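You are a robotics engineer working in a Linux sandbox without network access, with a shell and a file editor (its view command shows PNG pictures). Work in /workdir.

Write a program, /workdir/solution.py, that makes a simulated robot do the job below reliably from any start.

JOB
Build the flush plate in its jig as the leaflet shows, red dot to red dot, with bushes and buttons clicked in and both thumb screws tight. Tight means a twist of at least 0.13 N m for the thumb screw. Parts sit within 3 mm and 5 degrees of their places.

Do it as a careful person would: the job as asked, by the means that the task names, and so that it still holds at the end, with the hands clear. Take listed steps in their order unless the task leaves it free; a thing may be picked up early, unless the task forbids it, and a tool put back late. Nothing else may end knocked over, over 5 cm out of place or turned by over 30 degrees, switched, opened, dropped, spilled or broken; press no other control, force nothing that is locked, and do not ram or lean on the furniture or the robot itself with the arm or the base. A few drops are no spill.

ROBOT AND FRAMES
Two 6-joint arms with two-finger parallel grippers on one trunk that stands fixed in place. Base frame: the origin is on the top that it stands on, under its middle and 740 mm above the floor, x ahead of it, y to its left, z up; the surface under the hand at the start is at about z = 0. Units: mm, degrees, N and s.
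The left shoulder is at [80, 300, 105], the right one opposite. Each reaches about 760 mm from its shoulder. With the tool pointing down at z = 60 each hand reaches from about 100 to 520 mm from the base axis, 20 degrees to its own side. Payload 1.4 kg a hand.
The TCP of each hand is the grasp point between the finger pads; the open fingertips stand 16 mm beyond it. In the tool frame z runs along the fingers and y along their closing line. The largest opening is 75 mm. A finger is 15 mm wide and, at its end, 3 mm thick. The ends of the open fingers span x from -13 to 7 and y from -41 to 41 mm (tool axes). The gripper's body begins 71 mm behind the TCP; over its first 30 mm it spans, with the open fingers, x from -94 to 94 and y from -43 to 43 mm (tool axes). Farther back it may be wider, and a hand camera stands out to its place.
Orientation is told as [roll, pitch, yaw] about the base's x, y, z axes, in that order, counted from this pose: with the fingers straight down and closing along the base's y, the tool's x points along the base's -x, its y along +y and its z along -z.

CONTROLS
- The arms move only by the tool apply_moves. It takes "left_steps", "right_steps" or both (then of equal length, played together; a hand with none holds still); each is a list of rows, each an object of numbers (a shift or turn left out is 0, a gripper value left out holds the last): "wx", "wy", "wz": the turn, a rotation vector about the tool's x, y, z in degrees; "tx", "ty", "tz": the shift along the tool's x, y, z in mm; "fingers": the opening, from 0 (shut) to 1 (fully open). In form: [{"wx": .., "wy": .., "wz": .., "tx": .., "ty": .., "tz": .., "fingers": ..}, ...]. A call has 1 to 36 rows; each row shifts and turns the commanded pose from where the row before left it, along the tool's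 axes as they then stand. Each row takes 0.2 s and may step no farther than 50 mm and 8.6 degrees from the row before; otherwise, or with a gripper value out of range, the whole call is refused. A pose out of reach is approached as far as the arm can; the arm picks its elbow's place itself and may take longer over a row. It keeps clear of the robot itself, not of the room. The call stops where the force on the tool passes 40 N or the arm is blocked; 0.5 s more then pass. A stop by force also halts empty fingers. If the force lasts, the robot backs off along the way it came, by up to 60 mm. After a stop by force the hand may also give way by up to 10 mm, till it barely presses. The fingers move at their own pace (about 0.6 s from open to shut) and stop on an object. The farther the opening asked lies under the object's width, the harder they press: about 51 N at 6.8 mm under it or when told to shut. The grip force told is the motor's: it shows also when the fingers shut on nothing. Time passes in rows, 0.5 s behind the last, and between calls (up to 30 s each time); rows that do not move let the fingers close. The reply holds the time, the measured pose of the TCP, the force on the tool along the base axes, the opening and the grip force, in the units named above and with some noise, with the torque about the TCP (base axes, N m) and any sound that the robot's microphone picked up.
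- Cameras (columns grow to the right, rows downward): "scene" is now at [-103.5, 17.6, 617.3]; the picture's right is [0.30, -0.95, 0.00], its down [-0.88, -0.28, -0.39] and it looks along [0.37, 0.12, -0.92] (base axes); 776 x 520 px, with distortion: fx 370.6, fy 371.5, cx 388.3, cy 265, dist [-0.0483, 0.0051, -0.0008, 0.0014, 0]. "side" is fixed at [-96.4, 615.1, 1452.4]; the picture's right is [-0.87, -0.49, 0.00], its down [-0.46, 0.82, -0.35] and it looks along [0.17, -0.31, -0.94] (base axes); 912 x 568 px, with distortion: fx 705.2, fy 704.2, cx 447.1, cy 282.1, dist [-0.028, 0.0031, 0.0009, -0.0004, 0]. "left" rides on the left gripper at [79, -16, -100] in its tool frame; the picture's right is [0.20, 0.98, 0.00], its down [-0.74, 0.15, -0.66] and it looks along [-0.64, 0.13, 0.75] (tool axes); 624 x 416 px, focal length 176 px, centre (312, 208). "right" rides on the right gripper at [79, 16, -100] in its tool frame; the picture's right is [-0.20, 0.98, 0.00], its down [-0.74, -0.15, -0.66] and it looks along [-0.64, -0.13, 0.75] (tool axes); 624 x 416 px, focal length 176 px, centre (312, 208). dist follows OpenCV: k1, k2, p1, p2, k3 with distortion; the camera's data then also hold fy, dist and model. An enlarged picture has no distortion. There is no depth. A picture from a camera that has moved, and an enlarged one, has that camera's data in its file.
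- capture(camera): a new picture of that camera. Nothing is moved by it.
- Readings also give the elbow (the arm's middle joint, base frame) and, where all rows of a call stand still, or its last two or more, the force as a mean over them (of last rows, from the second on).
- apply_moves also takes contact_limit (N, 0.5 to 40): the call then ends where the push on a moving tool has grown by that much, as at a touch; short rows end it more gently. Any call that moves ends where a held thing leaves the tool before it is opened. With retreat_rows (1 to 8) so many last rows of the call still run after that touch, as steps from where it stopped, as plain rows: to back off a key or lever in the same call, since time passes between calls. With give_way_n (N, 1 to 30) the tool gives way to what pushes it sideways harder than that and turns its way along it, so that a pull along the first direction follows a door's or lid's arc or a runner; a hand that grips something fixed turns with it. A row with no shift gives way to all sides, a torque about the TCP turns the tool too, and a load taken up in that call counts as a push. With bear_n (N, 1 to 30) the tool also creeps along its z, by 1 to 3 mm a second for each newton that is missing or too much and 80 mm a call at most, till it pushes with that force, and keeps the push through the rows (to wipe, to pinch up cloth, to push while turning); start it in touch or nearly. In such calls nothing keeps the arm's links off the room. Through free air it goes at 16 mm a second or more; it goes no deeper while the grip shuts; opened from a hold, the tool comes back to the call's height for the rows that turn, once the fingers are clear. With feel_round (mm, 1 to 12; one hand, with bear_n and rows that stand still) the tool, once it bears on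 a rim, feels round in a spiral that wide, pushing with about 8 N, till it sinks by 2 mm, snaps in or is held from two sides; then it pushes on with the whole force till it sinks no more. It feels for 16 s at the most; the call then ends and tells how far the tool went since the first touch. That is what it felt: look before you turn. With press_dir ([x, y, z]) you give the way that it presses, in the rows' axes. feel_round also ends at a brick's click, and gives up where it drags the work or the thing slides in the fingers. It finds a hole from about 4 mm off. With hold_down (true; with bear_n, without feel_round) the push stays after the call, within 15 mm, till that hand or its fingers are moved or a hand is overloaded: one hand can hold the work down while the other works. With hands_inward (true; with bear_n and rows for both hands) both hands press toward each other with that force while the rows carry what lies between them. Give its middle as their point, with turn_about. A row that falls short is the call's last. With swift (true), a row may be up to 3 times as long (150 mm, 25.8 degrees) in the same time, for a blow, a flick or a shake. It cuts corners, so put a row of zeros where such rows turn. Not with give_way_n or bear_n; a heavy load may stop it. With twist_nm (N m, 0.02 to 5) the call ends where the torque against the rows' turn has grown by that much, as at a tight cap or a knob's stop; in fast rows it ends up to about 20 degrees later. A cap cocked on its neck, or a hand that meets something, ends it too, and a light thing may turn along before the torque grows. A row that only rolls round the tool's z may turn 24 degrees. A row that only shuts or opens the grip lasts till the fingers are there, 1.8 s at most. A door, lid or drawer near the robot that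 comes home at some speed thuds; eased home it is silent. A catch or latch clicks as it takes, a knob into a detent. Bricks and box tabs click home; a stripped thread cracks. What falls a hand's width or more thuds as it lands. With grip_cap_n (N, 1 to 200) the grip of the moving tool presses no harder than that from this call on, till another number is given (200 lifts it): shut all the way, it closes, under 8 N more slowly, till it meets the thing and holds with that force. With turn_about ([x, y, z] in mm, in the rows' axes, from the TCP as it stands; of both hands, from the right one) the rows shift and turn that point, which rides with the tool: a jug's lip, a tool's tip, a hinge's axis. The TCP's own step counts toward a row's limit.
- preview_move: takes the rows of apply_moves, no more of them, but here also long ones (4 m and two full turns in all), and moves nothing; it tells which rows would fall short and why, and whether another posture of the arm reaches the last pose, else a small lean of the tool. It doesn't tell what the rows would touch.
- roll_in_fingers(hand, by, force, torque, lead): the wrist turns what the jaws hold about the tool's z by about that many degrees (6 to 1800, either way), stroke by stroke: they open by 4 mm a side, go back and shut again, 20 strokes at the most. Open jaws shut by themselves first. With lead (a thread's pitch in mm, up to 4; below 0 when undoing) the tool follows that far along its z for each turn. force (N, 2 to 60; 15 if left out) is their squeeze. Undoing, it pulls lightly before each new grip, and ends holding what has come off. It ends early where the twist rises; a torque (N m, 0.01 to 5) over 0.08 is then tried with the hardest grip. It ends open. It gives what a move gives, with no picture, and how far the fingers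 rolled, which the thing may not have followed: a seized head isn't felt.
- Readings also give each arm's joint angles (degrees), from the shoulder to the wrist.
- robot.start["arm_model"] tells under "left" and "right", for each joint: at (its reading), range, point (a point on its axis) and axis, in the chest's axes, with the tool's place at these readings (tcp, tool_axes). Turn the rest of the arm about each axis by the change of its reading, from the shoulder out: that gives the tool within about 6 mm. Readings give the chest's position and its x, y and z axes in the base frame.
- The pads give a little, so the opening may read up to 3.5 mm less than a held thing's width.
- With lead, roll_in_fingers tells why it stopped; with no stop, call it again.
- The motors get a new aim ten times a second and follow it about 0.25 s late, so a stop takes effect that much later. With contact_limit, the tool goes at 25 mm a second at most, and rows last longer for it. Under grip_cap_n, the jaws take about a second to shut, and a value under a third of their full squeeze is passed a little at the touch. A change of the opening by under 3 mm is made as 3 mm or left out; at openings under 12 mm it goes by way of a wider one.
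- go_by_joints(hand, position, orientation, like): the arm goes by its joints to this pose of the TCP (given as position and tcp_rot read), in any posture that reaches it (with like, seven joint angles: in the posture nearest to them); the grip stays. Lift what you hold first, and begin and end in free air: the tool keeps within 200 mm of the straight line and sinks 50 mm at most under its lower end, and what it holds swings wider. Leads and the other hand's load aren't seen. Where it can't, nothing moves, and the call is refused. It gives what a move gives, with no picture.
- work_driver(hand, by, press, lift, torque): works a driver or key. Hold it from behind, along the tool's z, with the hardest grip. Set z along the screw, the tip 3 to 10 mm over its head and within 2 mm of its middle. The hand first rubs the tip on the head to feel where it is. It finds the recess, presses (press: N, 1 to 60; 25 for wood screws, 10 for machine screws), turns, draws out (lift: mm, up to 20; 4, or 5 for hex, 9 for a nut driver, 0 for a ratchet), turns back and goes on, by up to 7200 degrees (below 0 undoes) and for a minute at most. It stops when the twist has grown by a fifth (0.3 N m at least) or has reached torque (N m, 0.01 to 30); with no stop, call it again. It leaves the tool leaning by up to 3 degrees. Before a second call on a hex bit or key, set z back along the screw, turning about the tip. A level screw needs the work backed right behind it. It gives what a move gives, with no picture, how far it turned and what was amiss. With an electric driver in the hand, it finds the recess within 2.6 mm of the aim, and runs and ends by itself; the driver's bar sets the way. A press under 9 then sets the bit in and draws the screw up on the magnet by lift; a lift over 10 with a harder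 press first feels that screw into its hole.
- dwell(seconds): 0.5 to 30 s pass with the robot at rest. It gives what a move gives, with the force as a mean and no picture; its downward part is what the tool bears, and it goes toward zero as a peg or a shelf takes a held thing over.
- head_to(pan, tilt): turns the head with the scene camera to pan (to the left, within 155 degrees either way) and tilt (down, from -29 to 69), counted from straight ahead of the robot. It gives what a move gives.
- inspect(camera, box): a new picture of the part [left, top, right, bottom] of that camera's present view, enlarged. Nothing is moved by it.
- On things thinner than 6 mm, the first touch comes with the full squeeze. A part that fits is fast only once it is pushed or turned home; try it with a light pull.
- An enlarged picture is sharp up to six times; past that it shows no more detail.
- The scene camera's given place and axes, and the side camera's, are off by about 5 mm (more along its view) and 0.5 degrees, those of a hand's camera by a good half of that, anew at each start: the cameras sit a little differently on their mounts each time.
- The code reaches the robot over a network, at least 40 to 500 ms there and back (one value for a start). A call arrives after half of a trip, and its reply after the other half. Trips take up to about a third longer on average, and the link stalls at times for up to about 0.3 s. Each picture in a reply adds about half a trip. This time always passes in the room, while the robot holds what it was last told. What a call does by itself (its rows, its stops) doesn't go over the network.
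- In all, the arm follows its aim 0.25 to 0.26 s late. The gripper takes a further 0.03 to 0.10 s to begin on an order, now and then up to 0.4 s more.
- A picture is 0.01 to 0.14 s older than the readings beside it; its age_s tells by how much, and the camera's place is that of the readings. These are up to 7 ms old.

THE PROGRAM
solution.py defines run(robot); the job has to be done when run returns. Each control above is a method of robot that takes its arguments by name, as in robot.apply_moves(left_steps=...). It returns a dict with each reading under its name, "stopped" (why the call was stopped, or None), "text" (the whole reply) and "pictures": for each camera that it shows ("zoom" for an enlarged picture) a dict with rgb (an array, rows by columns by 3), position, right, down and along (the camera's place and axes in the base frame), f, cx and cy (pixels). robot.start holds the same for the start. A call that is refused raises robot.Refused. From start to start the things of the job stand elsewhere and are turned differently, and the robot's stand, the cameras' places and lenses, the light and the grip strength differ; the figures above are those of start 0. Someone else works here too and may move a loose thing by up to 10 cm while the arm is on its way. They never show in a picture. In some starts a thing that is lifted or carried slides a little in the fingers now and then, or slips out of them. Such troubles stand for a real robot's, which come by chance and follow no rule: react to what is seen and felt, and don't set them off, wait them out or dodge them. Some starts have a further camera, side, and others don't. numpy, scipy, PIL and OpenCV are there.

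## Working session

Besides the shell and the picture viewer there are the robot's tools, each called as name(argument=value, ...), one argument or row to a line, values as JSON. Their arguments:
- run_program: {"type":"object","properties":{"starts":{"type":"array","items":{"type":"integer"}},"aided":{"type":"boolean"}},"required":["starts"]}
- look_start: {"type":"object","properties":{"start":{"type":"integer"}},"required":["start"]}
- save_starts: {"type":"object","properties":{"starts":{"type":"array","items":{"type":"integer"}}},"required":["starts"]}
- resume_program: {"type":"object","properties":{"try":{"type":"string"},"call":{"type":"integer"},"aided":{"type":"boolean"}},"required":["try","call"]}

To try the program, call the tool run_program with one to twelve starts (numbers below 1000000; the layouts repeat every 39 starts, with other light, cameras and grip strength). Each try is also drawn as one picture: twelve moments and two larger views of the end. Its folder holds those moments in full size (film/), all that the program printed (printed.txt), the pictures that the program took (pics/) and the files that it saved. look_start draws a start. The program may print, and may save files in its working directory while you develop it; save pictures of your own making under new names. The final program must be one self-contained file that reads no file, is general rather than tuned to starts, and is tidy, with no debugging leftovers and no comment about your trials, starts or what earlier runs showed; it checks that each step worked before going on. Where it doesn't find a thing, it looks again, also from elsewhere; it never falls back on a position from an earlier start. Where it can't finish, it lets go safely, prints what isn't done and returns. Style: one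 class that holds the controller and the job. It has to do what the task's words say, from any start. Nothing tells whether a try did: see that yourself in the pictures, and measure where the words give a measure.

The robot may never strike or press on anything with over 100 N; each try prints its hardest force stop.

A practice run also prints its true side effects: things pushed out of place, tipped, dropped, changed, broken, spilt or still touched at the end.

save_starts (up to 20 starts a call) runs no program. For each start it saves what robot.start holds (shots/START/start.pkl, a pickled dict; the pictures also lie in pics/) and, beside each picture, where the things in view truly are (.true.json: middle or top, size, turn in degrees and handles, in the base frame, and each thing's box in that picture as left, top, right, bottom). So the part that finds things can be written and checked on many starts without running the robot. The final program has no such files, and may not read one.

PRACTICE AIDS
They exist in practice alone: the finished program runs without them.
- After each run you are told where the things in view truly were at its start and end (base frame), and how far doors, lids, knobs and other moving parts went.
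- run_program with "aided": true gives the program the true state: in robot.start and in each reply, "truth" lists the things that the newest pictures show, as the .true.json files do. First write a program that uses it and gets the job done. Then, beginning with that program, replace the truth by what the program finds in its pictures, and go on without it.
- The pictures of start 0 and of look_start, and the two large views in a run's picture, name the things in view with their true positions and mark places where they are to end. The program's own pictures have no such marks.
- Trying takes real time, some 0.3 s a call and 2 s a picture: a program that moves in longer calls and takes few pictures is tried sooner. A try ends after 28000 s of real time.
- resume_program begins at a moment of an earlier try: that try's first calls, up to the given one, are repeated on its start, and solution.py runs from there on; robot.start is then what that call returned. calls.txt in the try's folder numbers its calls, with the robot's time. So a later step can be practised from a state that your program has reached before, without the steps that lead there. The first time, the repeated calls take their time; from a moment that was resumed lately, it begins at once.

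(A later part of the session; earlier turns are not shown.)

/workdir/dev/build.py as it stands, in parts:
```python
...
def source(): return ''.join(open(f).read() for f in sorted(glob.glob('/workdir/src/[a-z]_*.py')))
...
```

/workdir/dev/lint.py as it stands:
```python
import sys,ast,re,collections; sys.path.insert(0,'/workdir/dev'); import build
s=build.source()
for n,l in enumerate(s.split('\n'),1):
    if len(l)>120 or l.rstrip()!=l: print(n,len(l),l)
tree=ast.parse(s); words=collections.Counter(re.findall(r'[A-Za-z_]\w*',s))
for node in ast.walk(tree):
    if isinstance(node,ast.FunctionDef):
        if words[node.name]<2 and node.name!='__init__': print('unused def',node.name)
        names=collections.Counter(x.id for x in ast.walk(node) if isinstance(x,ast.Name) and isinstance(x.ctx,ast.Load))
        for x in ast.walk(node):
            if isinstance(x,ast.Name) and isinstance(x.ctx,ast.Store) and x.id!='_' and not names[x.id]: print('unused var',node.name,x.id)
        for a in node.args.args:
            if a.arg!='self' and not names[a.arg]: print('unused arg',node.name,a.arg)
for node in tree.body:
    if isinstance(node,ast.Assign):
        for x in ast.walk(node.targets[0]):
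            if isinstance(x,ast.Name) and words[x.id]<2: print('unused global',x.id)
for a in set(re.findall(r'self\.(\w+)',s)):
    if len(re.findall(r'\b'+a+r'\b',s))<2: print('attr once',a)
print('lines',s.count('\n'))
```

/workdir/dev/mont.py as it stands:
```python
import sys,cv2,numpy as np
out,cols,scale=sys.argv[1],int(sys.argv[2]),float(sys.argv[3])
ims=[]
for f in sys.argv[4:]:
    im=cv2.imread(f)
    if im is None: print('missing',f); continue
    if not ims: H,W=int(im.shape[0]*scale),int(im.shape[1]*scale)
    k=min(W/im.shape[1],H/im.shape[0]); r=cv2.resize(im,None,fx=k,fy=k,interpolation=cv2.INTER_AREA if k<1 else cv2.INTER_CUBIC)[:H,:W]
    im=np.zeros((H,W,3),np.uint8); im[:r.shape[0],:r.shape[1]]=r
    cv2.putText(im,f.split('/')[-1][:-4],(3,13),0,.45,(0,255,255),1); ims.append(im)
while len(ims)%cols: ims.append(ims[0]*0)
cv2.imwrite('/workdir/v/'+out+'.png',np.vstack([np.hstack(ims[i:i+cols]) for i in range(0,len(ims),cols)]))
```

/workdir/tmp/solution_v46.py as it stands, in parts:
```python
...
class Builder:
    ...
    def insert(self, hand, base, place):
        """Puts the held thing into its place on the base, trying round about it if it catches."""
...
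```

run_program(
  starts=[353,387,352,354,355,356,358,359,361,362,363,364],
  aided=false,
)

```text
start 353: the program ran to its end; ended at 1415 s after 931 calls; force stops 0; side effects: none; picture: runs/048_start353/film.png
truly, at the start (base frame, mm): back frame middle [197.0, 56.0, 16.0], turned -61.0 degrees; face plate middle [540.0, 4.0, 7.0], turned -4.0 degrees; blue push rod middle [423.0, -614.0, 5.0], turned -12.0 degrees; rocker middle [173.0, -773.0, 5.0], turned 22.0 degrees; green push rod middle [407.0, -695.0, 5.0], turned 98.0 degrees; rocker middle [170.0, -606.0, 5.0], turned 22.0 degrees; spring middle [289.0, -540.0, 45.0], turned -90.0 degrees; spring middle [289.0, -580.0, 45.0], turned -90.0 degrees; spring middle [289.0, -620.0, 45.0], turned -90.0 degrees; spring middle [289.0, -660.0, 45.0], turned -90.0 degrees; guide bush middle [138.0, -345.0, 9.0], turned -171.0 degrees; thumb screw middle [350.0, -497.0, 11.0], turned -29.0 degrees; large button middle [39.0, -510.0, 8.0], turned 50.0 degrees; guide bush middle [405.0, -785.0, 9.0], turned -113.0 degrees; thumb screw middle [310.0, -796.0, 11.0], turned 6.0 degrees; small button middle [523.0, -704.0, 8.0], turned 173.0 degrees
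truly, at the end (base frame, mm): back frame middle [296.0, -321.0, 34.0], turned -90.0 degrees; face plate middle [295.0, -321.0, 41.0], turned -90.0 degrees; blue push rod middle [296.0, -259.0, 24.0], turned -6.0 degrees; rocker middle [295.0, -393.0, 46.0], turned -89.0 degrees; green push rod middle [295.0, -383.0, 24.0], turned 65.0 degrees; rocker middle [296.0, -248.0, 46.0], turned 89.0 degrees; spring middle [277.0, -307.0, 37.0], turned -61.0 degrees; spring middle [313.0, -306.0, 37.0], turned -45.0 degrees; spring middle [277.0, -361.0, 37.0], turned -76.0 degrees; spring middle [313.0, -361.0, 37.0], turned -16.0 degrees; guide bush middle [296.0, -259.0, 23.0], turned -172.0 degrees; thumb screw middle [296.0, -435.0, 45.0], turned 142.0 degrees; large button middle [296.0, -278.0, 48.0], turned 90.0 degrees; guide bush middle [296.0, -383.0, 23.0], turned 75.0 degrees; thumb screw middle [296.0, -207.0, 45.0], turned 145.0 degrees; small button middle [296.0, -381.0, 48.0], turned -90.0 degrees
The flush plate is built.
cpu 124 calls 931

start 387: the program ran to its end; ended at 1304 s after 816 calls; force stops 0; side effects: none; picture: runs/048_start387/film.png
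truly, at the start (base frame, mm): back frame middle [121.0, 532.0, 16.0], turned 22.0 degrees; face plate middle [410.0, 339.0, 7.0], turned -89.0 degrees; blue push rod middle [152.0, -269.0, 5.0], turned 107.0 degrees; rocker middle [123.0, -26.0, 5.0], turned 177.0 degrees; green push rod middle [288.0, -303.0, 5.0], turned 134.0 degrees; rocker middle [446.0, -184.0, 5.0], turned -90.0 degrees; spring middle [239.0, 10.0, 45.0], turned -90.0 degrees; spring middle [239.0, -30.0, 45.0], turned -90.0 degrees; spring middle [239.0, -70.0, 45.0], turned -90.0 degrees; spring middle [239.0, -110.0, 45.0], turned -90.0 degrees; guide bush middle [372.0, -156.0, 9.0], turned 167.0 degrees; thumb screw middle [255.0, -231.0, 11.0], turned -176.0 degrees; large button middle [62.0, 120.0, 8.0], turned -11.0 degrees; guide bush middle [117.0, -141.0, 9.0], turned -5.0 degrees; thumb screw middle [452.0, -124.0, 11.0], turned -22.0 degrees; small button middle [404.0, -5.0, 8.0], turned -82.0 degrees
truly, at the end (base frame, mm): back frame middle [245.0, 230.0, 34.0], turned -90.0 degrees; face plate middle [245.0, 231.0, 41.0], turned -90.0 degrees; blue push rod middle [245.0, 292.0, 24.0], turned -64.0 degrees; rocker middle [244.0, 302.0, 46.0], turned 90.0 degrees; green push rod middle [245.0, 168.0, 24.0], turned -164.0 degrees; rocker middle [244.0, 158.0, 46.0], turned -89.0 degrees; spring middle [226.0, 244.0, 37.0], turned -90.0 degrees; spring middle [263.0, 244.0, 37.0], turned -45.0 degrees; spring middle [227.0, 190.0, 37.0], turned -45.0 degrees; spring middle [263.0, 190.0, 37.0], turned -89.0 degrees; guide bush middle [245.0, 168.0, 23.0], turned -176.0 degrees; thumb screw middle [246.0, 116.0, 45.0], turned -165.0 degrees; large button middle [245.0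, 273.0, 48.0], turned 90.0 degrees; guide bush middle [245.0, 292.0, 23.0], turned -93.0 degrees; thumb screw middle [245.0, 344.0, 45.0], turned 96.0 degrees; small button middle [245.0, 170.0, 48.0], turned -90.0 degrees
The flush plate is built.
cpu 79 calls 816

start 352: the program ran to its end; ended at 1382 s after 888 calls; force stops 0; side effects: none; picture: runs/048_start352/film.png
truly, at the start (base frame, mm): back frame middle [183.0, 529.0, 16.0], turned 61.0 degrees; face plate middle [462.0, 659.0, 7.0], turned -168.0 degrees; blue push rod middle [161.0, -158.0, 5.0], turned 95.0 degrees; rocker middle [76.0, 174.0, 5.0], turned -139.0 degrees; green push rod middle [239.0, -254.0, 5.0], turned 65.0 degrees; rocker middle [385.0, -182.0, 5.0], turned 75.0 degrees; spring middle [289.0, 60.0, 45.0], turned -90.0 degrees; spring middle [289.0, 20.0, 45.0], turned -90.0 degrees; spring middle [289.0, -20.0, 45.0], turned -90.0 degrees; spring middle [289.0, -60.0, 45.0], turned -90.0 degrees; guide bush middle [513.0, 22.0, 9.0], turned 112.0 degrees; thumb screw middle [275.0, -237.0, 11.0], turned 3.0 degrees; large button middle [457.0, 170.0, 8.0], turned -48.0 degrees; guide bush middle [181.0, 124.0, 9.0], turned -134.0 degrees; thumb screw middle [143.0, -47.0, 11.0], turned 102.0 degrees; small button middle [405.0, -85.0, 8.0], turned 93.0 degrees
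truly, at the end (base frame, mm): back frame middle [295.0, 281.0, 34.0], turned -90.0 degrees; face plate middle [295.0, 281.0, 41.0], turned -90.0 degrees; blue push rod middle [294.0, 343.0, 24.0], turned 169.0 degrees; rocker middle [294.0, 208.0, 46.0], turned -90.0 degrees; green push rod middle [294.0, 218.0, 24.0], turned -80.0 degrees; rocker middle [294.0, 352.0, 46.0], turned 90.0 degrees; spring middle [278.0, 294.0, 37.0], turned -61.0 degrees; spring middle [312.0, 295.0, 37.0], turned -90.0 degrees; spring middle [277.0, 241.0, 37.0], turned -91.0 degrees; spring middle [312.0, 240.0, 37.0], turned -1.0 degrees; guide bush middle [295.0, 343.0, 23.0], turned 46.0 degrees; thumb screw middle [295.0, 167.0, 45.0], turned -165.0 degrees; large button middle [295.0, 324.0, 48.0], turned -90.0 degrees; guide bush middle [295.0, 219.0, 23.0], turned 83.0 degrees; thumb screw middle [295.0, 395.0, 45.0], turned 176.0 degrees; small button middle [295.0, 221.0, 48.0], turned 90.0 degrees
The flush plate is built.
cpu 76 calls 888

start 354: the program ran to its end; ended at 1224 s after 851 calls; force stops 0; side effects: none; picture: runs/048_start354/film.png
truly, at the start (base frame, mm): back frame middle [195.0, 539.0, 16.0], turned -97.0 degrees; face plate middle [471.0, 423.0, 7.0], turned 84.0 degrees; blue push rod middle [426.0, -50.0, 5.0], turned -49.0 degrees; rocker middle [485.0, -165.0, 5.0], turned 147.0 degrees; green push rod middle [421.0, 149.0, 5.0], turned 149.0 degrees; rocker middle [443.0, -273.0, 5.0], turned 178.0 degrees; spring middle [298.0, -63.0, 45.0], turned -92.0 degrees; spring middle [297.0, -103.0, 45.0], turned -92.0 degrees; spring middle [296.0, -143.0, 45.0], turned -92.0 degrees; spring middle [294.0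, -183.0, 45.0], turned -92.0 degrees; guide bush middle [102.0, -119.0, 9.0], turned -66.0 degrees; thumb screw middle [420.0, -133.0, 11.0], turned -73.0 degrees; large button middle [139.0, 56.0, 8.0], turned -41.0 degrees; guide bush middle [524.0, 54.0, 9.0], turned 144.0 degrees; thumb screw middle [196.0, -58.0, 11.0], turned -105.0 degrees; small button middle [496.0, 125.0, 8.0], turned -5.0 degrees
truly, at the end (base frame, mm): back frame middle [295.0, 180.0, 34.0], turned -90.0 degrees; face plate middle [295.0, 179.0, 41.0], turned -90.0 degrees; blue push rod middle [294.0, 241.0, 24.0], turned 136.0 degrees; rocker middle [295.0, 108.0, 46.0], turned -90.0 degrees; green push rod middle [295.0, 117.0, 24.0], turned 73.0 degrees; rocker middle [294.0, 252.0, 46.0], turned 89.0 degrees; spring middle [276.0, 193.0, 37.0], turned -13.0 degrees; spring middle [313.0, 194.0, 37.0], turned -14.0 degrees; spring middle [277.0, 140.0, 37.0], turned -45.0 degrees; spring middle [313.0, 140.0, 37.0], turned -103.0 degrees; guide bush middle [295.0, 242.0, 23.0], turned -122.0 degrees; thumb screw middle [295.0, 294.0, 45.0], turned -169.0 degrees; large button middle [295.0, 223.0, 48.0], turned 90.0 degrees; guide bush middle [295.0, 118.0, 23.0], turned 72.0 degrees; thumb screw middle [295.0, 66.0, 45.0], turned 132.0 degrees; small button middle [295.0, 120.0, 48.0], turned -90.0 degrees
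The bush sits in its place and has been pressed hard, but no click was heard.
The flush plate is built.
cpu 73 calls 851

start 355: the program ran to its end; ended at 1364 s after 829 calls; force stops 0; side effects: none; picture: runs/048_start355/film.png
truly, at the start (base frame, mm): back frame middle [184.0, 561.0, 16.0], turned -24.0 degrees; face plate middle [412.0, 595.0, 7.0], turned 84.0 degrees; blue push rod middle [195.0, 150.0, 5.0], turned 38.0 degrees; rocker middle [72.0, -125.0, 5.0], turned 6.0 degrees; green push rod middle [439.0, 214.0, 5.0], turned -57.0 degrees; rocker middle [483.0, -82.0, 5.0], turned 152.0 degrees; spring middle [300.0, 14.0, 45.0], turned -97.0 degrees; spring middle [295.0, -25.0, 45.0], turned -97.0 degrees; spring middle [290.0, -65.0, 45.0], turned -97.0 degrees; spring middle [285.0, -105.0, 45.0], turned -97.0 degrees; guide bush middle [392.0, 127.0, 9.0], turned -135.0 degrees; thumb screw middle [182.0, -198.0, 11.0], turned 173.0 degrees; large button middle [437.0, 313.0, 8.0], turned -9.0 degrees; guide bush middle [486.0, 178.0, 9.0], turned -97.0 degrees; thumb screw middle [434.0, -63.0, 11.0], turned 114.0 degrees; small button middle [413.0, 38.0, 8.0], turned -31.0 degrees
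truly, at the end (base frame, mm): back frame middle [296.0, 279.0, 34.0], turned -90.0 degrees; face plate middle [296.0, 279.0, 41.0], turned -90.0 degrees; blue push rod middle [295.0, 341.0, 24.0], turned -165.0 degrees; rocker middle [296.0, 351.0, 46.0], turned 90.0 degrees; green push rod middle [295.0, 218.0, 24.0], turned 22.0 degrees; rocker middle [295.0, 208.0, 46.0], turned -90.0 degrees; spring middle [277.0, 293.0, 37.0], turned -92.0 degrees; spring middle [313.0, 293.0, 37.0], turned -1.0 degrees; spring middle [277.0, 239.0, 37.0], turned -107.0 degrees; spring middle [313.0, 239.0, 37.0], turned 12.0 degrees; guide bush middle [296.0, 341.0, 23.0], turned 88.0 degrees; thumb screw middle [296.0, 165.0, 45.0], turned -52.0 degrees; large button middle [296.0, 322.0, 48.0], turned 90.0 degrees; guide bush middle [296.0, 217.0, 23.0], turned -101.0 degrees; thumb screw middle [296.0, 393.0, 45.0], turned 164.0 degrees; small button middle [296.0, 219.0, 48.0], turned -90.0 degrees
The flush plate is built.
cpu 81 calls 829

start 356: the program ran to its end; ended at 1314 s after 846 calls; force stops 0; side effects: none; picture: runs/048_start356/film.png
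truly, at the start (base frame, mm): back frame middle [104.0, 550.0, 16.0], turned 18.0 degrees; face plate middle [344.0, 708.0, 7.0], turned -86.0 degrees; blue push rod middle [322.0, 52.0, 5.0], turned 46.0 degrees; rocker middle [491.0, 82.0, 5.0], turned -31.0 degrees; green push rod middle [305.0, -59.0, 5.0], turned -102.0 degrees; rocker middle [163.0, -231.0, 5.0], turned 120.0 degrees; spring middle [255.0, 94.0, 45.0], turned -87.0 degrees; spring middle [257.0, 54.0, 45.0], turned -87.0 degrees; spring middle [259.0, 14.0, 45.0], turned -87.0 degrees; spring middle [261.0, -26.0, 45.0], turned -87.0 degrees; guide bush middle [421.0, 396.0, 9.0], turned -9.0 degrees; thumb screw middle [390.0, 60.0, 11.0], turned 40.0 degrees; large button middle [372.0, 126.0, 8.0], turned -2.0 degrees; guide bush middle [378.0, 310.0, 9.0], turned -77.0 degrees; thumb screw middle [305.0, -189.0, 11.0], turned -160.0 degrees; small button middle [21.0, 115.0, 8.0], turned -155.0 degrees
truly, at the end (base frame, mm): back frame middle [244.0, 330.0, 34.0], turned -90.0 degrees; face plate middle [245.0, 329.0, 41.0], turned -90.0 degrees; blue push rod middle [244.0, 392.0, 24.0], turned 158.0 degrees; rocker middle [244.0, 402.0, 46.0], turned 90.0 degrees; green push rod middle [244.0, 267.0, 24.0], turned 156.0 degrees; rocker middle [244.0, 258.0, 46.0], turned -89.0 degrees; spring middle [226.0, 344.0, 37.0], turned -74.0 degrees; spring middle [262.0, 343.0, 37.0], turned -73.0 degrees; spring middle [226.0, 289.0, 37.0], turned -43.0 degrees; spring middle [263.0, 290.0, 37.0], turned -76.0 degrees; guide bush middle [245.0, 268.0, 23.0], turned 146.0 degrees; thumb screw middle [245.0, 216.0, 45.0], turned -178.0 degrees; large button middle [244.0, 373.0,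 48.0], turned 90.0 degrees; guide bush middle [244.0, 392.0, 23.0], turned -121.0 degrees; thumb screw middle [244.0, 444.0, 45.0], turned 142.0 degrees; small button middle [245.0, 270.0, 48.0], turned -90.0 degrees
The bush sits in its place and has been pressed hard, but no click was heard.
The flush plate is built.
cpu 73 calls 846

start 358: the program ran to its end; ended at 1502 s after 869 calls; force stops 0; side effects: none; picture: runs/048_start358/film.png
truly, at the start (base frame, mm): back frame middle [119.0, 602.0, 16.0], turned 3.0 degrees; face plate middle [383.0, 668.0, 7.0], turned -92.0 degrees; blue push rod middle [441.0, 220.0, 5.0], turned -115.0 degrees; rocker middle [228.0, -229.0, 5.0], turned 109.0 degrees; green push rod middle [472.0, -160.0, 5.0], turned 9.0 degrees; rocker middle [386.0, 140.0, 5.0], turned -119.0 degrees; spring middle [239.0, 110.0, 45.0], turned -90.0 degrees; spring middle [239.0, 70.0, 45.0], turned -90.0 degrees; spring middle [239.0, 30.0, 45.0], turned -90.0 degrees; spring middle [239.0, -10.0, 45.0], turned -90.0 degrees; guide bush middle [28.0, 107.0, 9.0], turned 166.0 degrees; thumb screw middle [317.0, -89.0, 11.0], turned 29.0 degrees; large button middle [403.0, 343.0, 8.0], turned -101.0 degrees; guide bush middle [135.0, -7.0, 9.0], turned -6.0 degrees; thumb screw middle [132.0, 125.0, 11.0], turned -24.0 degrees; small button middle [397.0, 50.0, 8.0], turned -50.0 degrees
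truly, at the end (base frame, mm): back frame middle [245.0, 330.0, 34.0], turned -90.0 degrees; face plate middle [244.0, 330.0, 41.0], turned -90.0 degrees; blue push rod middle [244.0, 392.0, 24.0], turned -172.0 degrees; rocker middle [244.0, 402.0, 46.0], turned 90.0 degrees; green push rod middle [244.0, 268.0, 24.0], turned 120.0 degrees; rocker middle [244.0, 258.0, 46.0], turned -89.0 degrees; spring middle [226.0, 344.0, 37.0], turned -46.0 degrees; spring middle [262.0, 344.0, 37.0], turned -45.0 degrees; spring middle [226.0, 290.0, 37.0], turned 15.0 degrees; spring middle [262.0, 290.0, 37.0], turned -59.0 degrees; guide bush middle [245.0, 268.0, 23.0], turned -93.0 degrees; thumb screw middle [244.0, 444.0, 45.0], turned 132.0 degrees; large button middle [244.0, 373.0, 48.0], turned -90.0 degrees; guide bush middle [244.0, 392.0, 23.0], turned -97.0 degrees; thumb screw middle [245.0, 216.0, 45.0], turned 135.0 degrees; small button middle [245.0, 270.0, 48.0], turned -90.0 degrees
The flush plate is built.
cpu 88 calls 869

start 359: the program ran to its end; ended at 1298 s after 841 calls; force stops 0; side effects: none; picture: runs/048_start359/film.png
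truly, at the start (base frame, mm): back frame middle [233.0, 521.0, 16.0], turned -65.0 degrees; face plate middle [421.0, 444.0, 7.0], turned -84.0 degrees; blue push rod middle [283.0, 0.0, 5.0], turned -144.0 degrees; rocker middle [564.0, -110.0, 5.0], turned -102.0 degrees; green push rod middle [138.0, -144.0, 5.0], turned 53.0 degrees; rocker middle [475.0, -126.0, 5.0], turned -91.0 degrees; spring middle [289.0, -40.0, 45.0], turned -90.0 degrees; spring middle [289.0, -80.0, 45.0], turned -90.0 degrees; spring middle [289.0, -120.0, 45.0], turned -90.0 degrees; spring middle [289.0, -160.0, 45.0], turned -90.0 degrees; guide bush middle [116.0, -13.0, 9.0], turned 63.0 degrees; thumb screw middle [486.0, -255.0, 11.0], turned 36.0 degrees; large button middle [394.0, -88.0, 8.0], turned 118.0 degrees; guide bush middle [105.0, 128.0, 9.0], turned -87.0 degrees; thumb screw middle [515.0, -63.0, 11.0], turned 132.0 degrees; small button middle [376.0, -231.0, 8.0], turned 44.0 degrees
truly, at the end (base frame, mm): back frame middle [295.0, 180.0, 34.0], turned -90.0 degrees; face plate middle [295.0, 179.0, 41.0], turned -90.0 degrees; blue push rod middle [294.0, 241.0, 24.0], turned -85.0 degrees; rocker middle [296.0, 107.0, 46.0], turned -90.0 degrees; green push rod middle [296.0, 118.0, 24.0], turned 139.0 degrees; rocker middle [294.0, 251.0, 46.0], turned 90.0 degrees; spring middle [276.0, 193.0, 37.0], turned -102.0 degrees; spring middle [313.0, 193.0, 37.0], turned -92.0 degrees; spring middle [277.0, 139.0, 37.0], turned -106.0 degrees; spring middle [313.0, 140.0, 37.0], turned -16.0 degrees; guide bush middle [295.0, 242.0, 23.0], turned -17.0 degrees; thumb screw middle [294.0, 294.0, 45.0], turned 99.0 degrees; large button middle [295.0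, 223.0, 48.0], turned 91.0 degrees; guide bush middle [295.0, 118.0, 23.0], turned 150.0 degrees; thumb screw middle [296.0, 66.0, 45.0], turned -173.0 degrees; small button middle [295.0, 120.0, 48.0], turned 90.0 degrees
The flush plate is built.
cpu 88 calls 841

start 361: the program ran to its end; ended at 1469 s after 803 calls; force stops 0; side effects: none; picture: runs/048_start361/film.png
truly, at the start (base frame, mm): back frame middle [183.0, 501.0, 16.0], turned 42.0 degrees; face plate middle [439.0, 566.0, 7.0], turned -112.0 degrees; blue push rod middle [541.0, -83.0, 6.0], turned -178.0 degrees; rocker middle [394.0, -38.0, 5.0], turned 61.0 degrees; green push rod middle [389.0, 169.0, 5.0], turned 134.0 degrees; rocker middle [390.0, 33.0, 5.0], turned -86.0 degrees; spring middle [312.0, 59.0, 45.0], turned -91.0 degrees; spring middle [311.0, 19.0, 45.0], turned -91.0 degrees; spring middle [310.0, -21.0, 45.0], turned -91.0 degrees; spring middle [310.0, -61.0, 45.0], turned -91.0 degrees; guide bush middle [74.0, 31.0, 9.0], turned -47.0 degrees; thumb screw middle [442.0, 15.0, 11.0], turned 93.0 degrees; large button middle [485.0, 189.0, 8.0], turned 173.0 degrees; guide bush middle [171.0, 238.0, 9.0], turned -11.0 degrees; thumb screw middle [471.0, -92.0, 11.0], turned 138.0 degrees; small button middle [347.0, -241.0, 8.0], turned 157.0 degrees
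truly, at the end (base frame, mm): back frame middle [295.0, 279.0, 34.0], turned -90.0 degrees; face plate middle [295.0, 279.0, 41.0], turned -90.0 degrees; blue push rod middle [294.0, 342.0, 24.0], turned 105.0 degrees; rocker middle [295.0, 207.0, 46.0], turned -90.0 degrees; green push rod middle [295.0, 217.0, 24.0], turned 104.0 degrees; rocker middle [294.0, 352.0, 46.0], turned 91.0 degrees; spring middle [277.0, 293.0, 37.0], turned -62.0 degrees; spring middle [312.0, 294.0, 37.0], turned -90.0 degrees; spring middle [277.0, 240.0, 37.0], turned -89.0 degrees; spring middle [313.0, 239.0, 37.0], turned -2.0 degrees; guide bush middle [295.0, 217.0, 23.0], turned 13.0 degrees; thumb screw middle [294.0, 393.0, 45.0], turned 167.0 degrees; large button middle [295.0, 322.0, 48.0], turned -90.0 degrees; guide bush middle [295.0, 341.0, 23.0], turned -111.0 degrees; thumb screw middle [295.0, 165.0, 45.0], turned 179.0 degrees; small button middle [295.0, 219.0, 48.0], turned -90.0 degrees
The flush plate is built.
cpu 73 calls 803

start 362: the program ran to its end; ended at 1190 s after 868 calls; force stops 0; side effects: none; picture: runs/048_start362/film.png
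truly, at the start (base frame, mm): back frame middle [196.0, 522.0, 16.0], turned -126.0 degrees; face plate middle [484.0, 537.0, 7.0], turned -178.0 degrees; blue push rod middle [621.0, -81.0, 5.0], turned -25.0 degrees; rocker middle [501.0, -62.0, 5.0], turned 156.0 degrees; green push rod middle [443.0, 18.0, 5.0], turned 97.0 degrees; rocker middle [355.0, -294.0, 5.0], turned -3.0 degrees; spring middle [272.0, -43.0, 45.0], turned -88.0 degrees; spring middle [274.0, -82.0, 45.0], turned -88.0 degrees; spring middle [276.0, -122.0, 45.0], turned -88.0 degrees; spring middle [277.0, -162.0, 45.0], turned -88.0 degrees; guide bush middle [189.0, -303.0, 9.0], turned 38.0 degrees; thumb screw middle [364.0, -216.0, 11.0], turned -59.0 degrees; large button middle [400.0, -90.0, 8.0], turned 92.0 degrees; guide bush middle [67.0, 83.0, 9.0], turned 14.0 degrees; thumb screw middle [332.0, -59.0, 11.0], turned -178.0 degrees; small button middle [432.0, 254.0, 8.0], turned -134.0 degrees
truly, at the end (base frame, mm): back frame middle [295.0, 181.0, 34.0], turned -90.0 degrees; face plate middle [294.0, 180.0, 41.0], turned -90.0 degrees; blue push rod middle [295.0, 242.0, 24.0], turned 133.0 degrees; rocker middle [294.0, 252.0, 46.0], turned 88.0 degrees; green push rod middle [294.0, 118.0, 24.0], turned 43.0 degrees; rocker middle [294.0, 108.0, 46.0], turned -90.0 degrees; spring middle [313.0, 194.0, 37.0], turned -83.0 degrees; spring middle [276.0, 140.0, 37.0], turned -75.0 degrees; spring middle [312.0, 140.0, 37.0], turned 1.0 degrees; guide bush middle [295.0, 119.0, 23.0], turned -170.0 degrees; thumb screw middle [295.0, 67.0, 45.0], turned 162.0 degrees; large button middle [295.0, 224.0, 48.0], turned 90.0 degrees; guide bush middle [295.0,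 243.0, 23.0], turned -61.0 degrees; thumb screw middle [295.0, 295.0, 45.0], turned -165.0 degrees; small button middle [295.0, 121.0, 48.0], turned 90.0 degrees; parts board middle [252.0, -143.0, 20.0], turned -87.0 degrees
The flush plate is built.
cpu 76 calls 868

start 363: the program ran to its end; ended at 1591 s after 884 calls; force stops 0; side effects: none; picture: runs/048_start363/film.png
truly, at the start (base frame, mm): back frame middle [142.0, 510.0, 16.0], turned -9.0 degrees; face plate middle [425.0, 549.0, 7.0], turned -55.0 degrees; blue push rod middle [328.0, -300.0, 5.0], turned 35.0 degrees; rocker middle [134.0, 4.0, 5.0], turned 142.0 degrees; green push rod middle [88.0, -148.0, 6.0], turned -18.0 degrees; rocker middle [538.0, -170.0, 5.0], turned 80.0 degrees; spring middle [289.0, -40.0, 45.0], turned -90.0 degrees; spring middle [289.0, -80.0, 45.0], turned -90.0 degrees; spring middle [289.0, -120.0, 45.0], turned -90.0 degrees; spring middle [289.0, -160.0, 45.0], turned -90.0 degrees; guide bush middle [455.0, -6.0, 9.0], turned 157.0 degrees; thumb screw middle [145.0, -104.0, 11.0], turned 124.0 degrees; large button middle [412.0, -95.0, 8.0], turned 38.0 degrees; guide bush middle [463.0, 214.0, 9.0], turned 23.0 degrees; thumb screw middle [395.0, -217.0, 11.0], turned 38.0 degrees; small button middle [484.0, -317.0, 8.0], turned -154.0 degrees
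truly, at the end (base frame, mm): back frame middle [295.0, 180.0, 34.0], turned -90.0 degrees; face plate middle [295.0, 180.0, 41.0], turned -90.0 degrees; blue push rod middle [294.0, 242.0, 24.0], turned 156.0 degrees; rocker middle [294.0, 252.0, 46.0], turned 90.0 degrees; green push rod middle [296.0, 118.0, 24.0], turned 34.0 degrees; rocker middle [296.0, 107.0, 46.0], turned -92.0 degrees; spring middle [276.0, 194.0, 37.0], turned -76.0 degrees; spring middle [312.0, 194.0, 37.0], turned -88.0 degrees; spring middle [277.0, 140.0, 37.0], turned -90.0 degrees; spring middle [313.0, 140.0, 37.0], turned -118.0 degrees; guide bush middle [295.0, 118.0, 23.0], turned -160.0 degrees; thumb screw middle [295.0, 66.0, 45.0], turned 95.0 degrees; large button middle [295.0, 223.0, 48.0], turned 91.0 degrees; guide bush middle [295.0, 242.0, 23.0], turned -61.0 degrees; thumb screw middle [294.0, 294.0, 45.0], turned 88.0 degrees; small button middle [295.0, 120.0, 48.0], turned -89.0 degrees
The flush plate is built.
cpu 83 calls 884

start 364: the program ran to its end; ended at 1367 s after 769 calls; force stops 0; side effects: none; picture: runs/048_start364/film.png
truly, at the start (base frame, mm): back frame middle [145.0, 570.0, 16.0], turned -151.0 degrees; face plate middle [475.0, 688.0, 7.0], turned -150.0 degrees; blue push rod middle [104.0, 67.0, 5.0], turned 99.0 degrees; rocker middle [37.0, -109.0, 5.0], turned -111.0 degrees; green push rod middle [131.0, -30.0, 5.0], turned 166.0 degrees; rocker middle [414.0, 116.0, 5.0], turned 151.0 degrees; spring middle [289.0, 60.0, 45.0], turned -90.0 degrees; spring middle [289.0, 20.0, 45.0], turned -90.0 degrees; spring middle [289.0, -20.0, 45.0], turned -90.0 degrees; spring middle [289.0, -60.0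, 45.0], turned -90.0 degrees; guide bush middle [171.0, -52.0, 9.0], turned 171.0 degrees; thumb screw middle [390.0, 170.0, 11.0], turned 104.0 degrees; large button middle [440.0, -14.0, 8.0], turned 133.0 degrees; guide bush middle [558.0, -33.0, 9.0], turned 97.0 degrees; thumb screw middle [191.0, 62.0, 11.0], turned 179.0 degrees; small button middle [473.0, 284.0, 8.0], turned -40.0 degrees
truly, at the end (base frame, mm): back frame middle [294.0, 280.0, 34.0], turned -90.0 degrees; face plate middle [294.0, 279.0, 41.0], turned -90.0 degrees; blue push rod middle [294.0, 341.0, 24.0], turned 113.0 degrees; rocker middle [295.0, 207.0, 46.0], turned -91.0 degrees; green push rod middle [294.0, 217.0, 24.0], turned 5.0 degrees; rocker middle [294.0, 351.0, 46.0], turned 90.0 degrees; spring middle [276.0, 293.0, 37.0], turned -75.0 degrees; spring middle [312.0, 293.0, 37.0], turned 14.0 degrees; spring middle [276.0, 239.0, 37.0], turned -59.0 degrees; spring middle [312.0, 239.0, 37.0], turned -1.0 degrees; guide bush middle [294.0, 342.0, 23.0], turned 108.0 degrees; thumb screw middle [294.0, 166.0, 45.0], turned -33.0 degrees; large button middle [294.0, 323.0, 48.0], turned -90.0 degrees; guide bush middle [294.0, 218.0, 23.0], turned 36.0 degrees; thumb screw middle [294.0, 394.0, 45.0], turned 150.0 degrees; small button middle [294.0, 220.0, 48.0], turned -90.0 degrees
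The flush plate is built.
cpu 86 calls 769
```

```bash
cd /workdir && cat solution.py && grep -n "DONE\|SITS spring\|SETBACK" runs/048_start362/log.txt | cut -c1-170 | sed -n 1,40p; grep -c "SETBACK" runs/048_start*/log.txt | tr '\n' ' '; grep -n "STEP review\|STEP fit plate" runs/048_start362/log.txt
```

```text
import os; os.environ['OPENBLAS_NUM_THREADS']='1'; os.environ['OMP_NUM_THREADS']='1'
import sys; sys.path.insert(0,'/workdir/dev')
from hooks import *
run=guard(full)
50:[  34   37.8] DONE survey lost []
92:[  66   75.6] DONE fit frame True [-0.  -0.  -0.2] tilt 0.1 yaw 0.2
135:[ 102  104.6] DONE fit bush True [-0.   0.   0.1] tilt 0.6 yaw 0.3
189:[ 143  149.0] DONE fit bush False [-0.3  0.2  0.5] tilt 0.7 yaw -0.3
211:[ 162  168.1] DONE click bush True [-0.1  0.   0.1] tilt 0.2 yaw 1.5
293:[ 223  247.3] DONE fit blue rod True [-0.6 -0.3  0.2] tilt 1.9 yaw -1.8
352:[ 268  306.7] DONE fit green rod True [ 0.  -0.3  0.2] tilt 0.9 yaw 0.5
392:[ 296  334.9] DONE fit rocker True [0.1 0.6 0.1] tilt 1.1 yaw -0.1
459:[ 347  397.3] DONE fit rocker True [0.1 0.1 1.2] tilt 5.4 yaw 0.3
499:[ 375  425.1] DONE fit spring True [ 0.6  0.2 -0.2] tilt 2.4 yaw -1.8
537:[ 401  454.1] DONE fit spring True [-0.6  0.4 -0.8] tilt 2.1 yaw -0.9
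576:[ 428  483.0] DONE fit spring True [ 0.3  0.2 -1.4] tilt 1.3 yaw -0.5
617:[ 457  512.5] DONE fit spring True [ 0.3  0.1 -0.6] tilt 0.1 yaw 0.4
645:[ 470  515.5] DONE review lost []
686:[ 500  549.8] DONE fit plate True [0.4 0.  0.5] tilt 0.7 yaw -0.2
752:[ 546  600.5] DONE fit screw False [-0.4  0.1  0. ] tilt 0.2 yaw -3.3
821:[ 594  663.8] DONE fit screw False [-0.1  0.5 -0.5] tilt 0.1 yaw 1.2
912:[ 679  877.9] DONE tighten screw True [-0.3  0.4 -6.1] tilt 0.5 yaw -3.4
1006:[ 767 1098.2] DONE tighten screw True [-0.4  0.8 -5.9] tilt 0.9 yaw 2.3
1040:[ 780 1102.1] DONE review lost []
1082:[ 807 1133.4] DONE fit large button False [0.5 0.6 0.1] tilt 0.6 yaw 0.1
1123:[ 833 1160.7] DONE fit small button False [ 0.2  0.7 -0.1] tilt 0.8 yaw 0.3
1145:[ 849 1172.3] DONE click large button True [ 0.4 -0.3  0.7] tilt 2.0 yaw -0.1
1169:[ 867 1185.2] DONE click small button True [-0.2  0.6 -0.4] tilt 1.8 yaw 0.2
runs/048_start352/log.txt:1 runs/048_start353/log.txt:0 runs/048_start354/log.txt:0 runs/048_start355/log.txt:0 runs/048_start356/log.txt:0 runs/048_start358/log.txt:1 runs/048_start359/log.txt:0 runs/048_start361/log.txt:0 runs/048_start362/log.txt:0 runs/048_start363/log.txt:0 runs/048_start364/log.txt:0 runs/048_start387/log.txt:3 619:[ 457  512.5] STEP review 
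647:[ 470  515.5] STEP fit plate
1008:[ 767 1098.2] STEP review 
```

View /workdir/runs/048_start362/film.png

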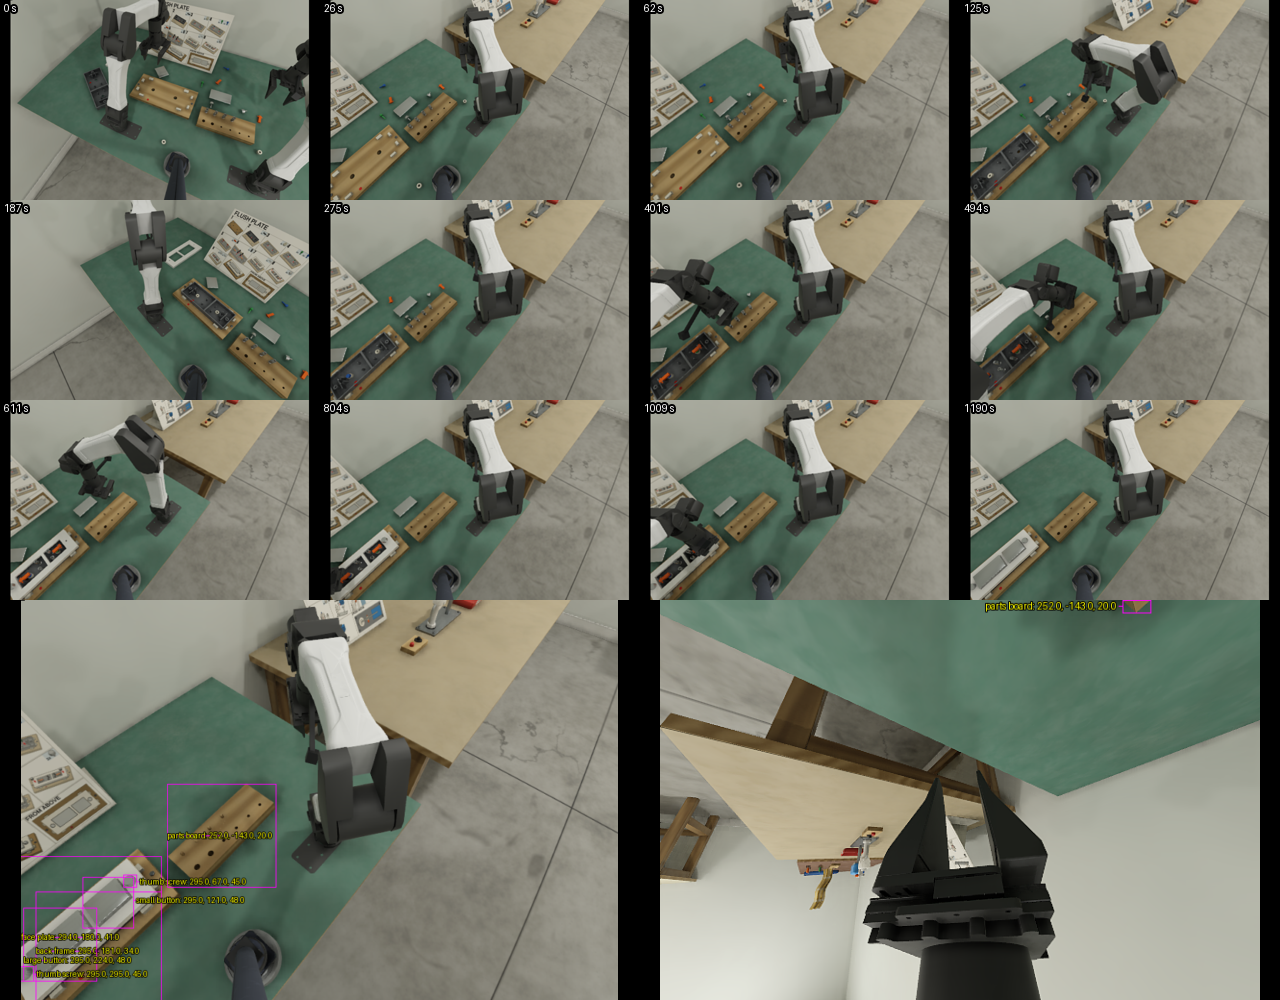

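```bash
cd /workdir && grep -H "SETBACK" runs/048_start*/log.txt | cut -c1-170; sed -n 1008,1040p runs/048_start362/log.txt | grep -i "spring" | cut -c1-170; python3 dev/mont.py m362 3 0.68 $(ls runs/048_start362/o/*.jpg | awk -F/ '{n=$NF+0} n>=772 && n<=780' | head -9)
```

```text
runs/048_start352/log.txt:[ 482  625.8] SETBACK put in a plate : stopped in row 1 (left hand): the held thing left the tool; the commanded pose is now the measured one
runs/048_start358/log.txt:[ 565  859.4] SETBACK put in a screw : the screw does not go into its place
runs/048_start387/log.txt:[ 114  153.3] SETBACK put in a bush : the bush cannot be put in as it is held
runs/048_start387/log.txt:[ 173  216.1] SETBACK put in a blue rod : something holds the right hand back
runs/048_start387/log.txt:[ 187  231.5] SETBACK put in a blue rod : something holds the right hand back
[ 774 1102.1] see l spring  OK sup 0.72 seen 0.93 chi 0.7 d [ 0.5 -1.   2.2  0.9 -0.1 -1. ] [276.1 193.1  21.8] tilt 0.9 yaw -90.8
[ 776 1102.1] see l spring  OK sup 0.71 seen 0.98 chi 2.9 d [ 0.8  1.5 -1.9  4.5 -0.6 -0.8] [312.7 193.3  21.3] tilt 4.5 yaw -90.7
[ 778 1102.1] see l spring  OK sup 0.67 seen 0.85 chi 2.4 d [ 2.5  2.2 -3.6  1.3 -0.4 -1.9] [277.1 138.6  21.3] tilt 1.3 yaw -91.7
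[ 780 1102.1] see l spring  OK sup 0.73 seen 1.00 chi 2.8 d [ 1.2  0.8 -1.3  3.8 -2.6 -1.1] [312.6 139.1  21.4] tilt 4.6 yaw -91.0
```

View /workdir/v/m362.png

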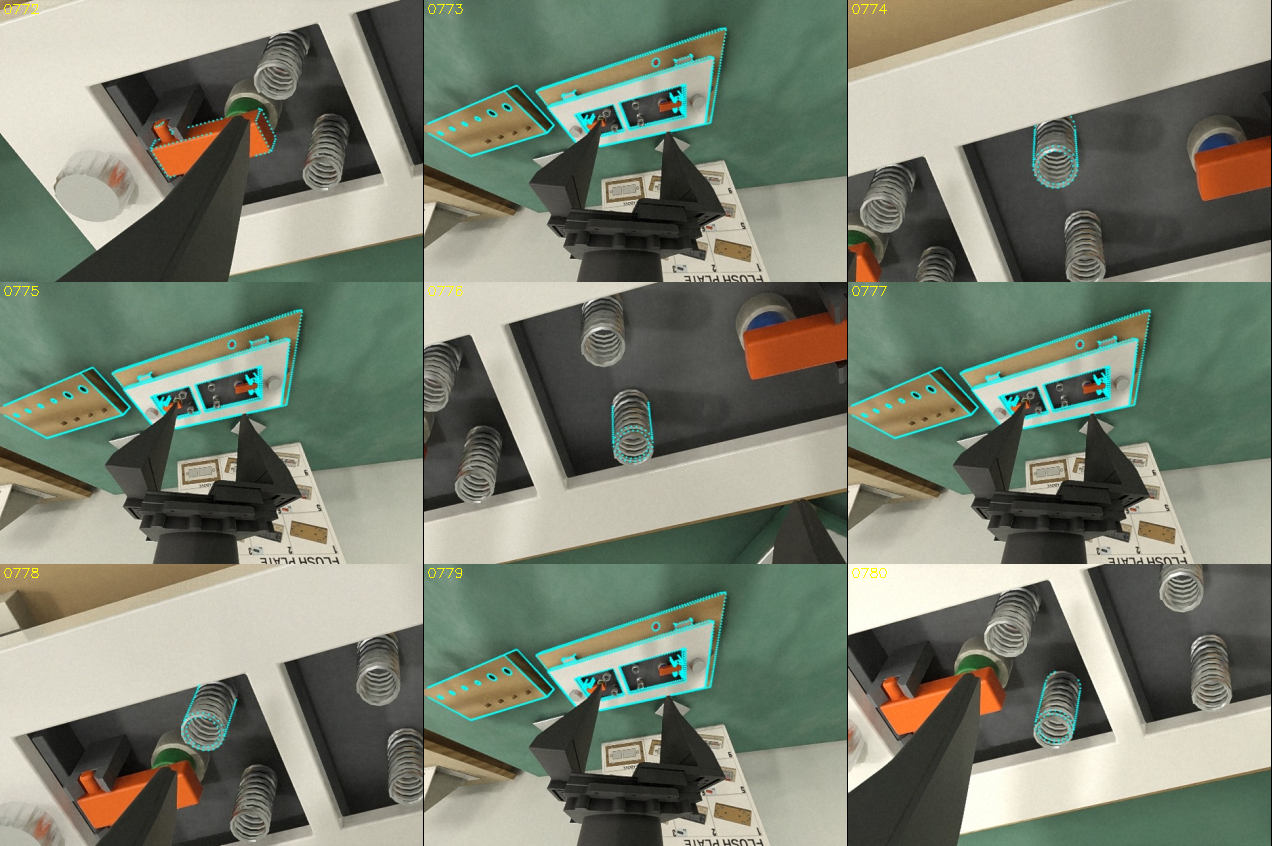

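```bash
cd /workdir && python3 -c "import sys;sys.path.insert(0,'dev');import build;open('solution.py','w').write(build.source())" && python3 dev/lint.py && cp solution.py tmp/solution_v49.py && diff tmp/solution_v46.py solution.py | grep -c '^[<>]'; ls runs | sed 's/.*start//' | sort -n | uniq | tail -30 | tr '\n' ' '
```

```text
lines 2057
19
303 304 305 307 308 311 312 314 318 321 331 334 339 343 345 346 347 348 352 353 354 355 356 358 359 361 362 363 364 387 
```

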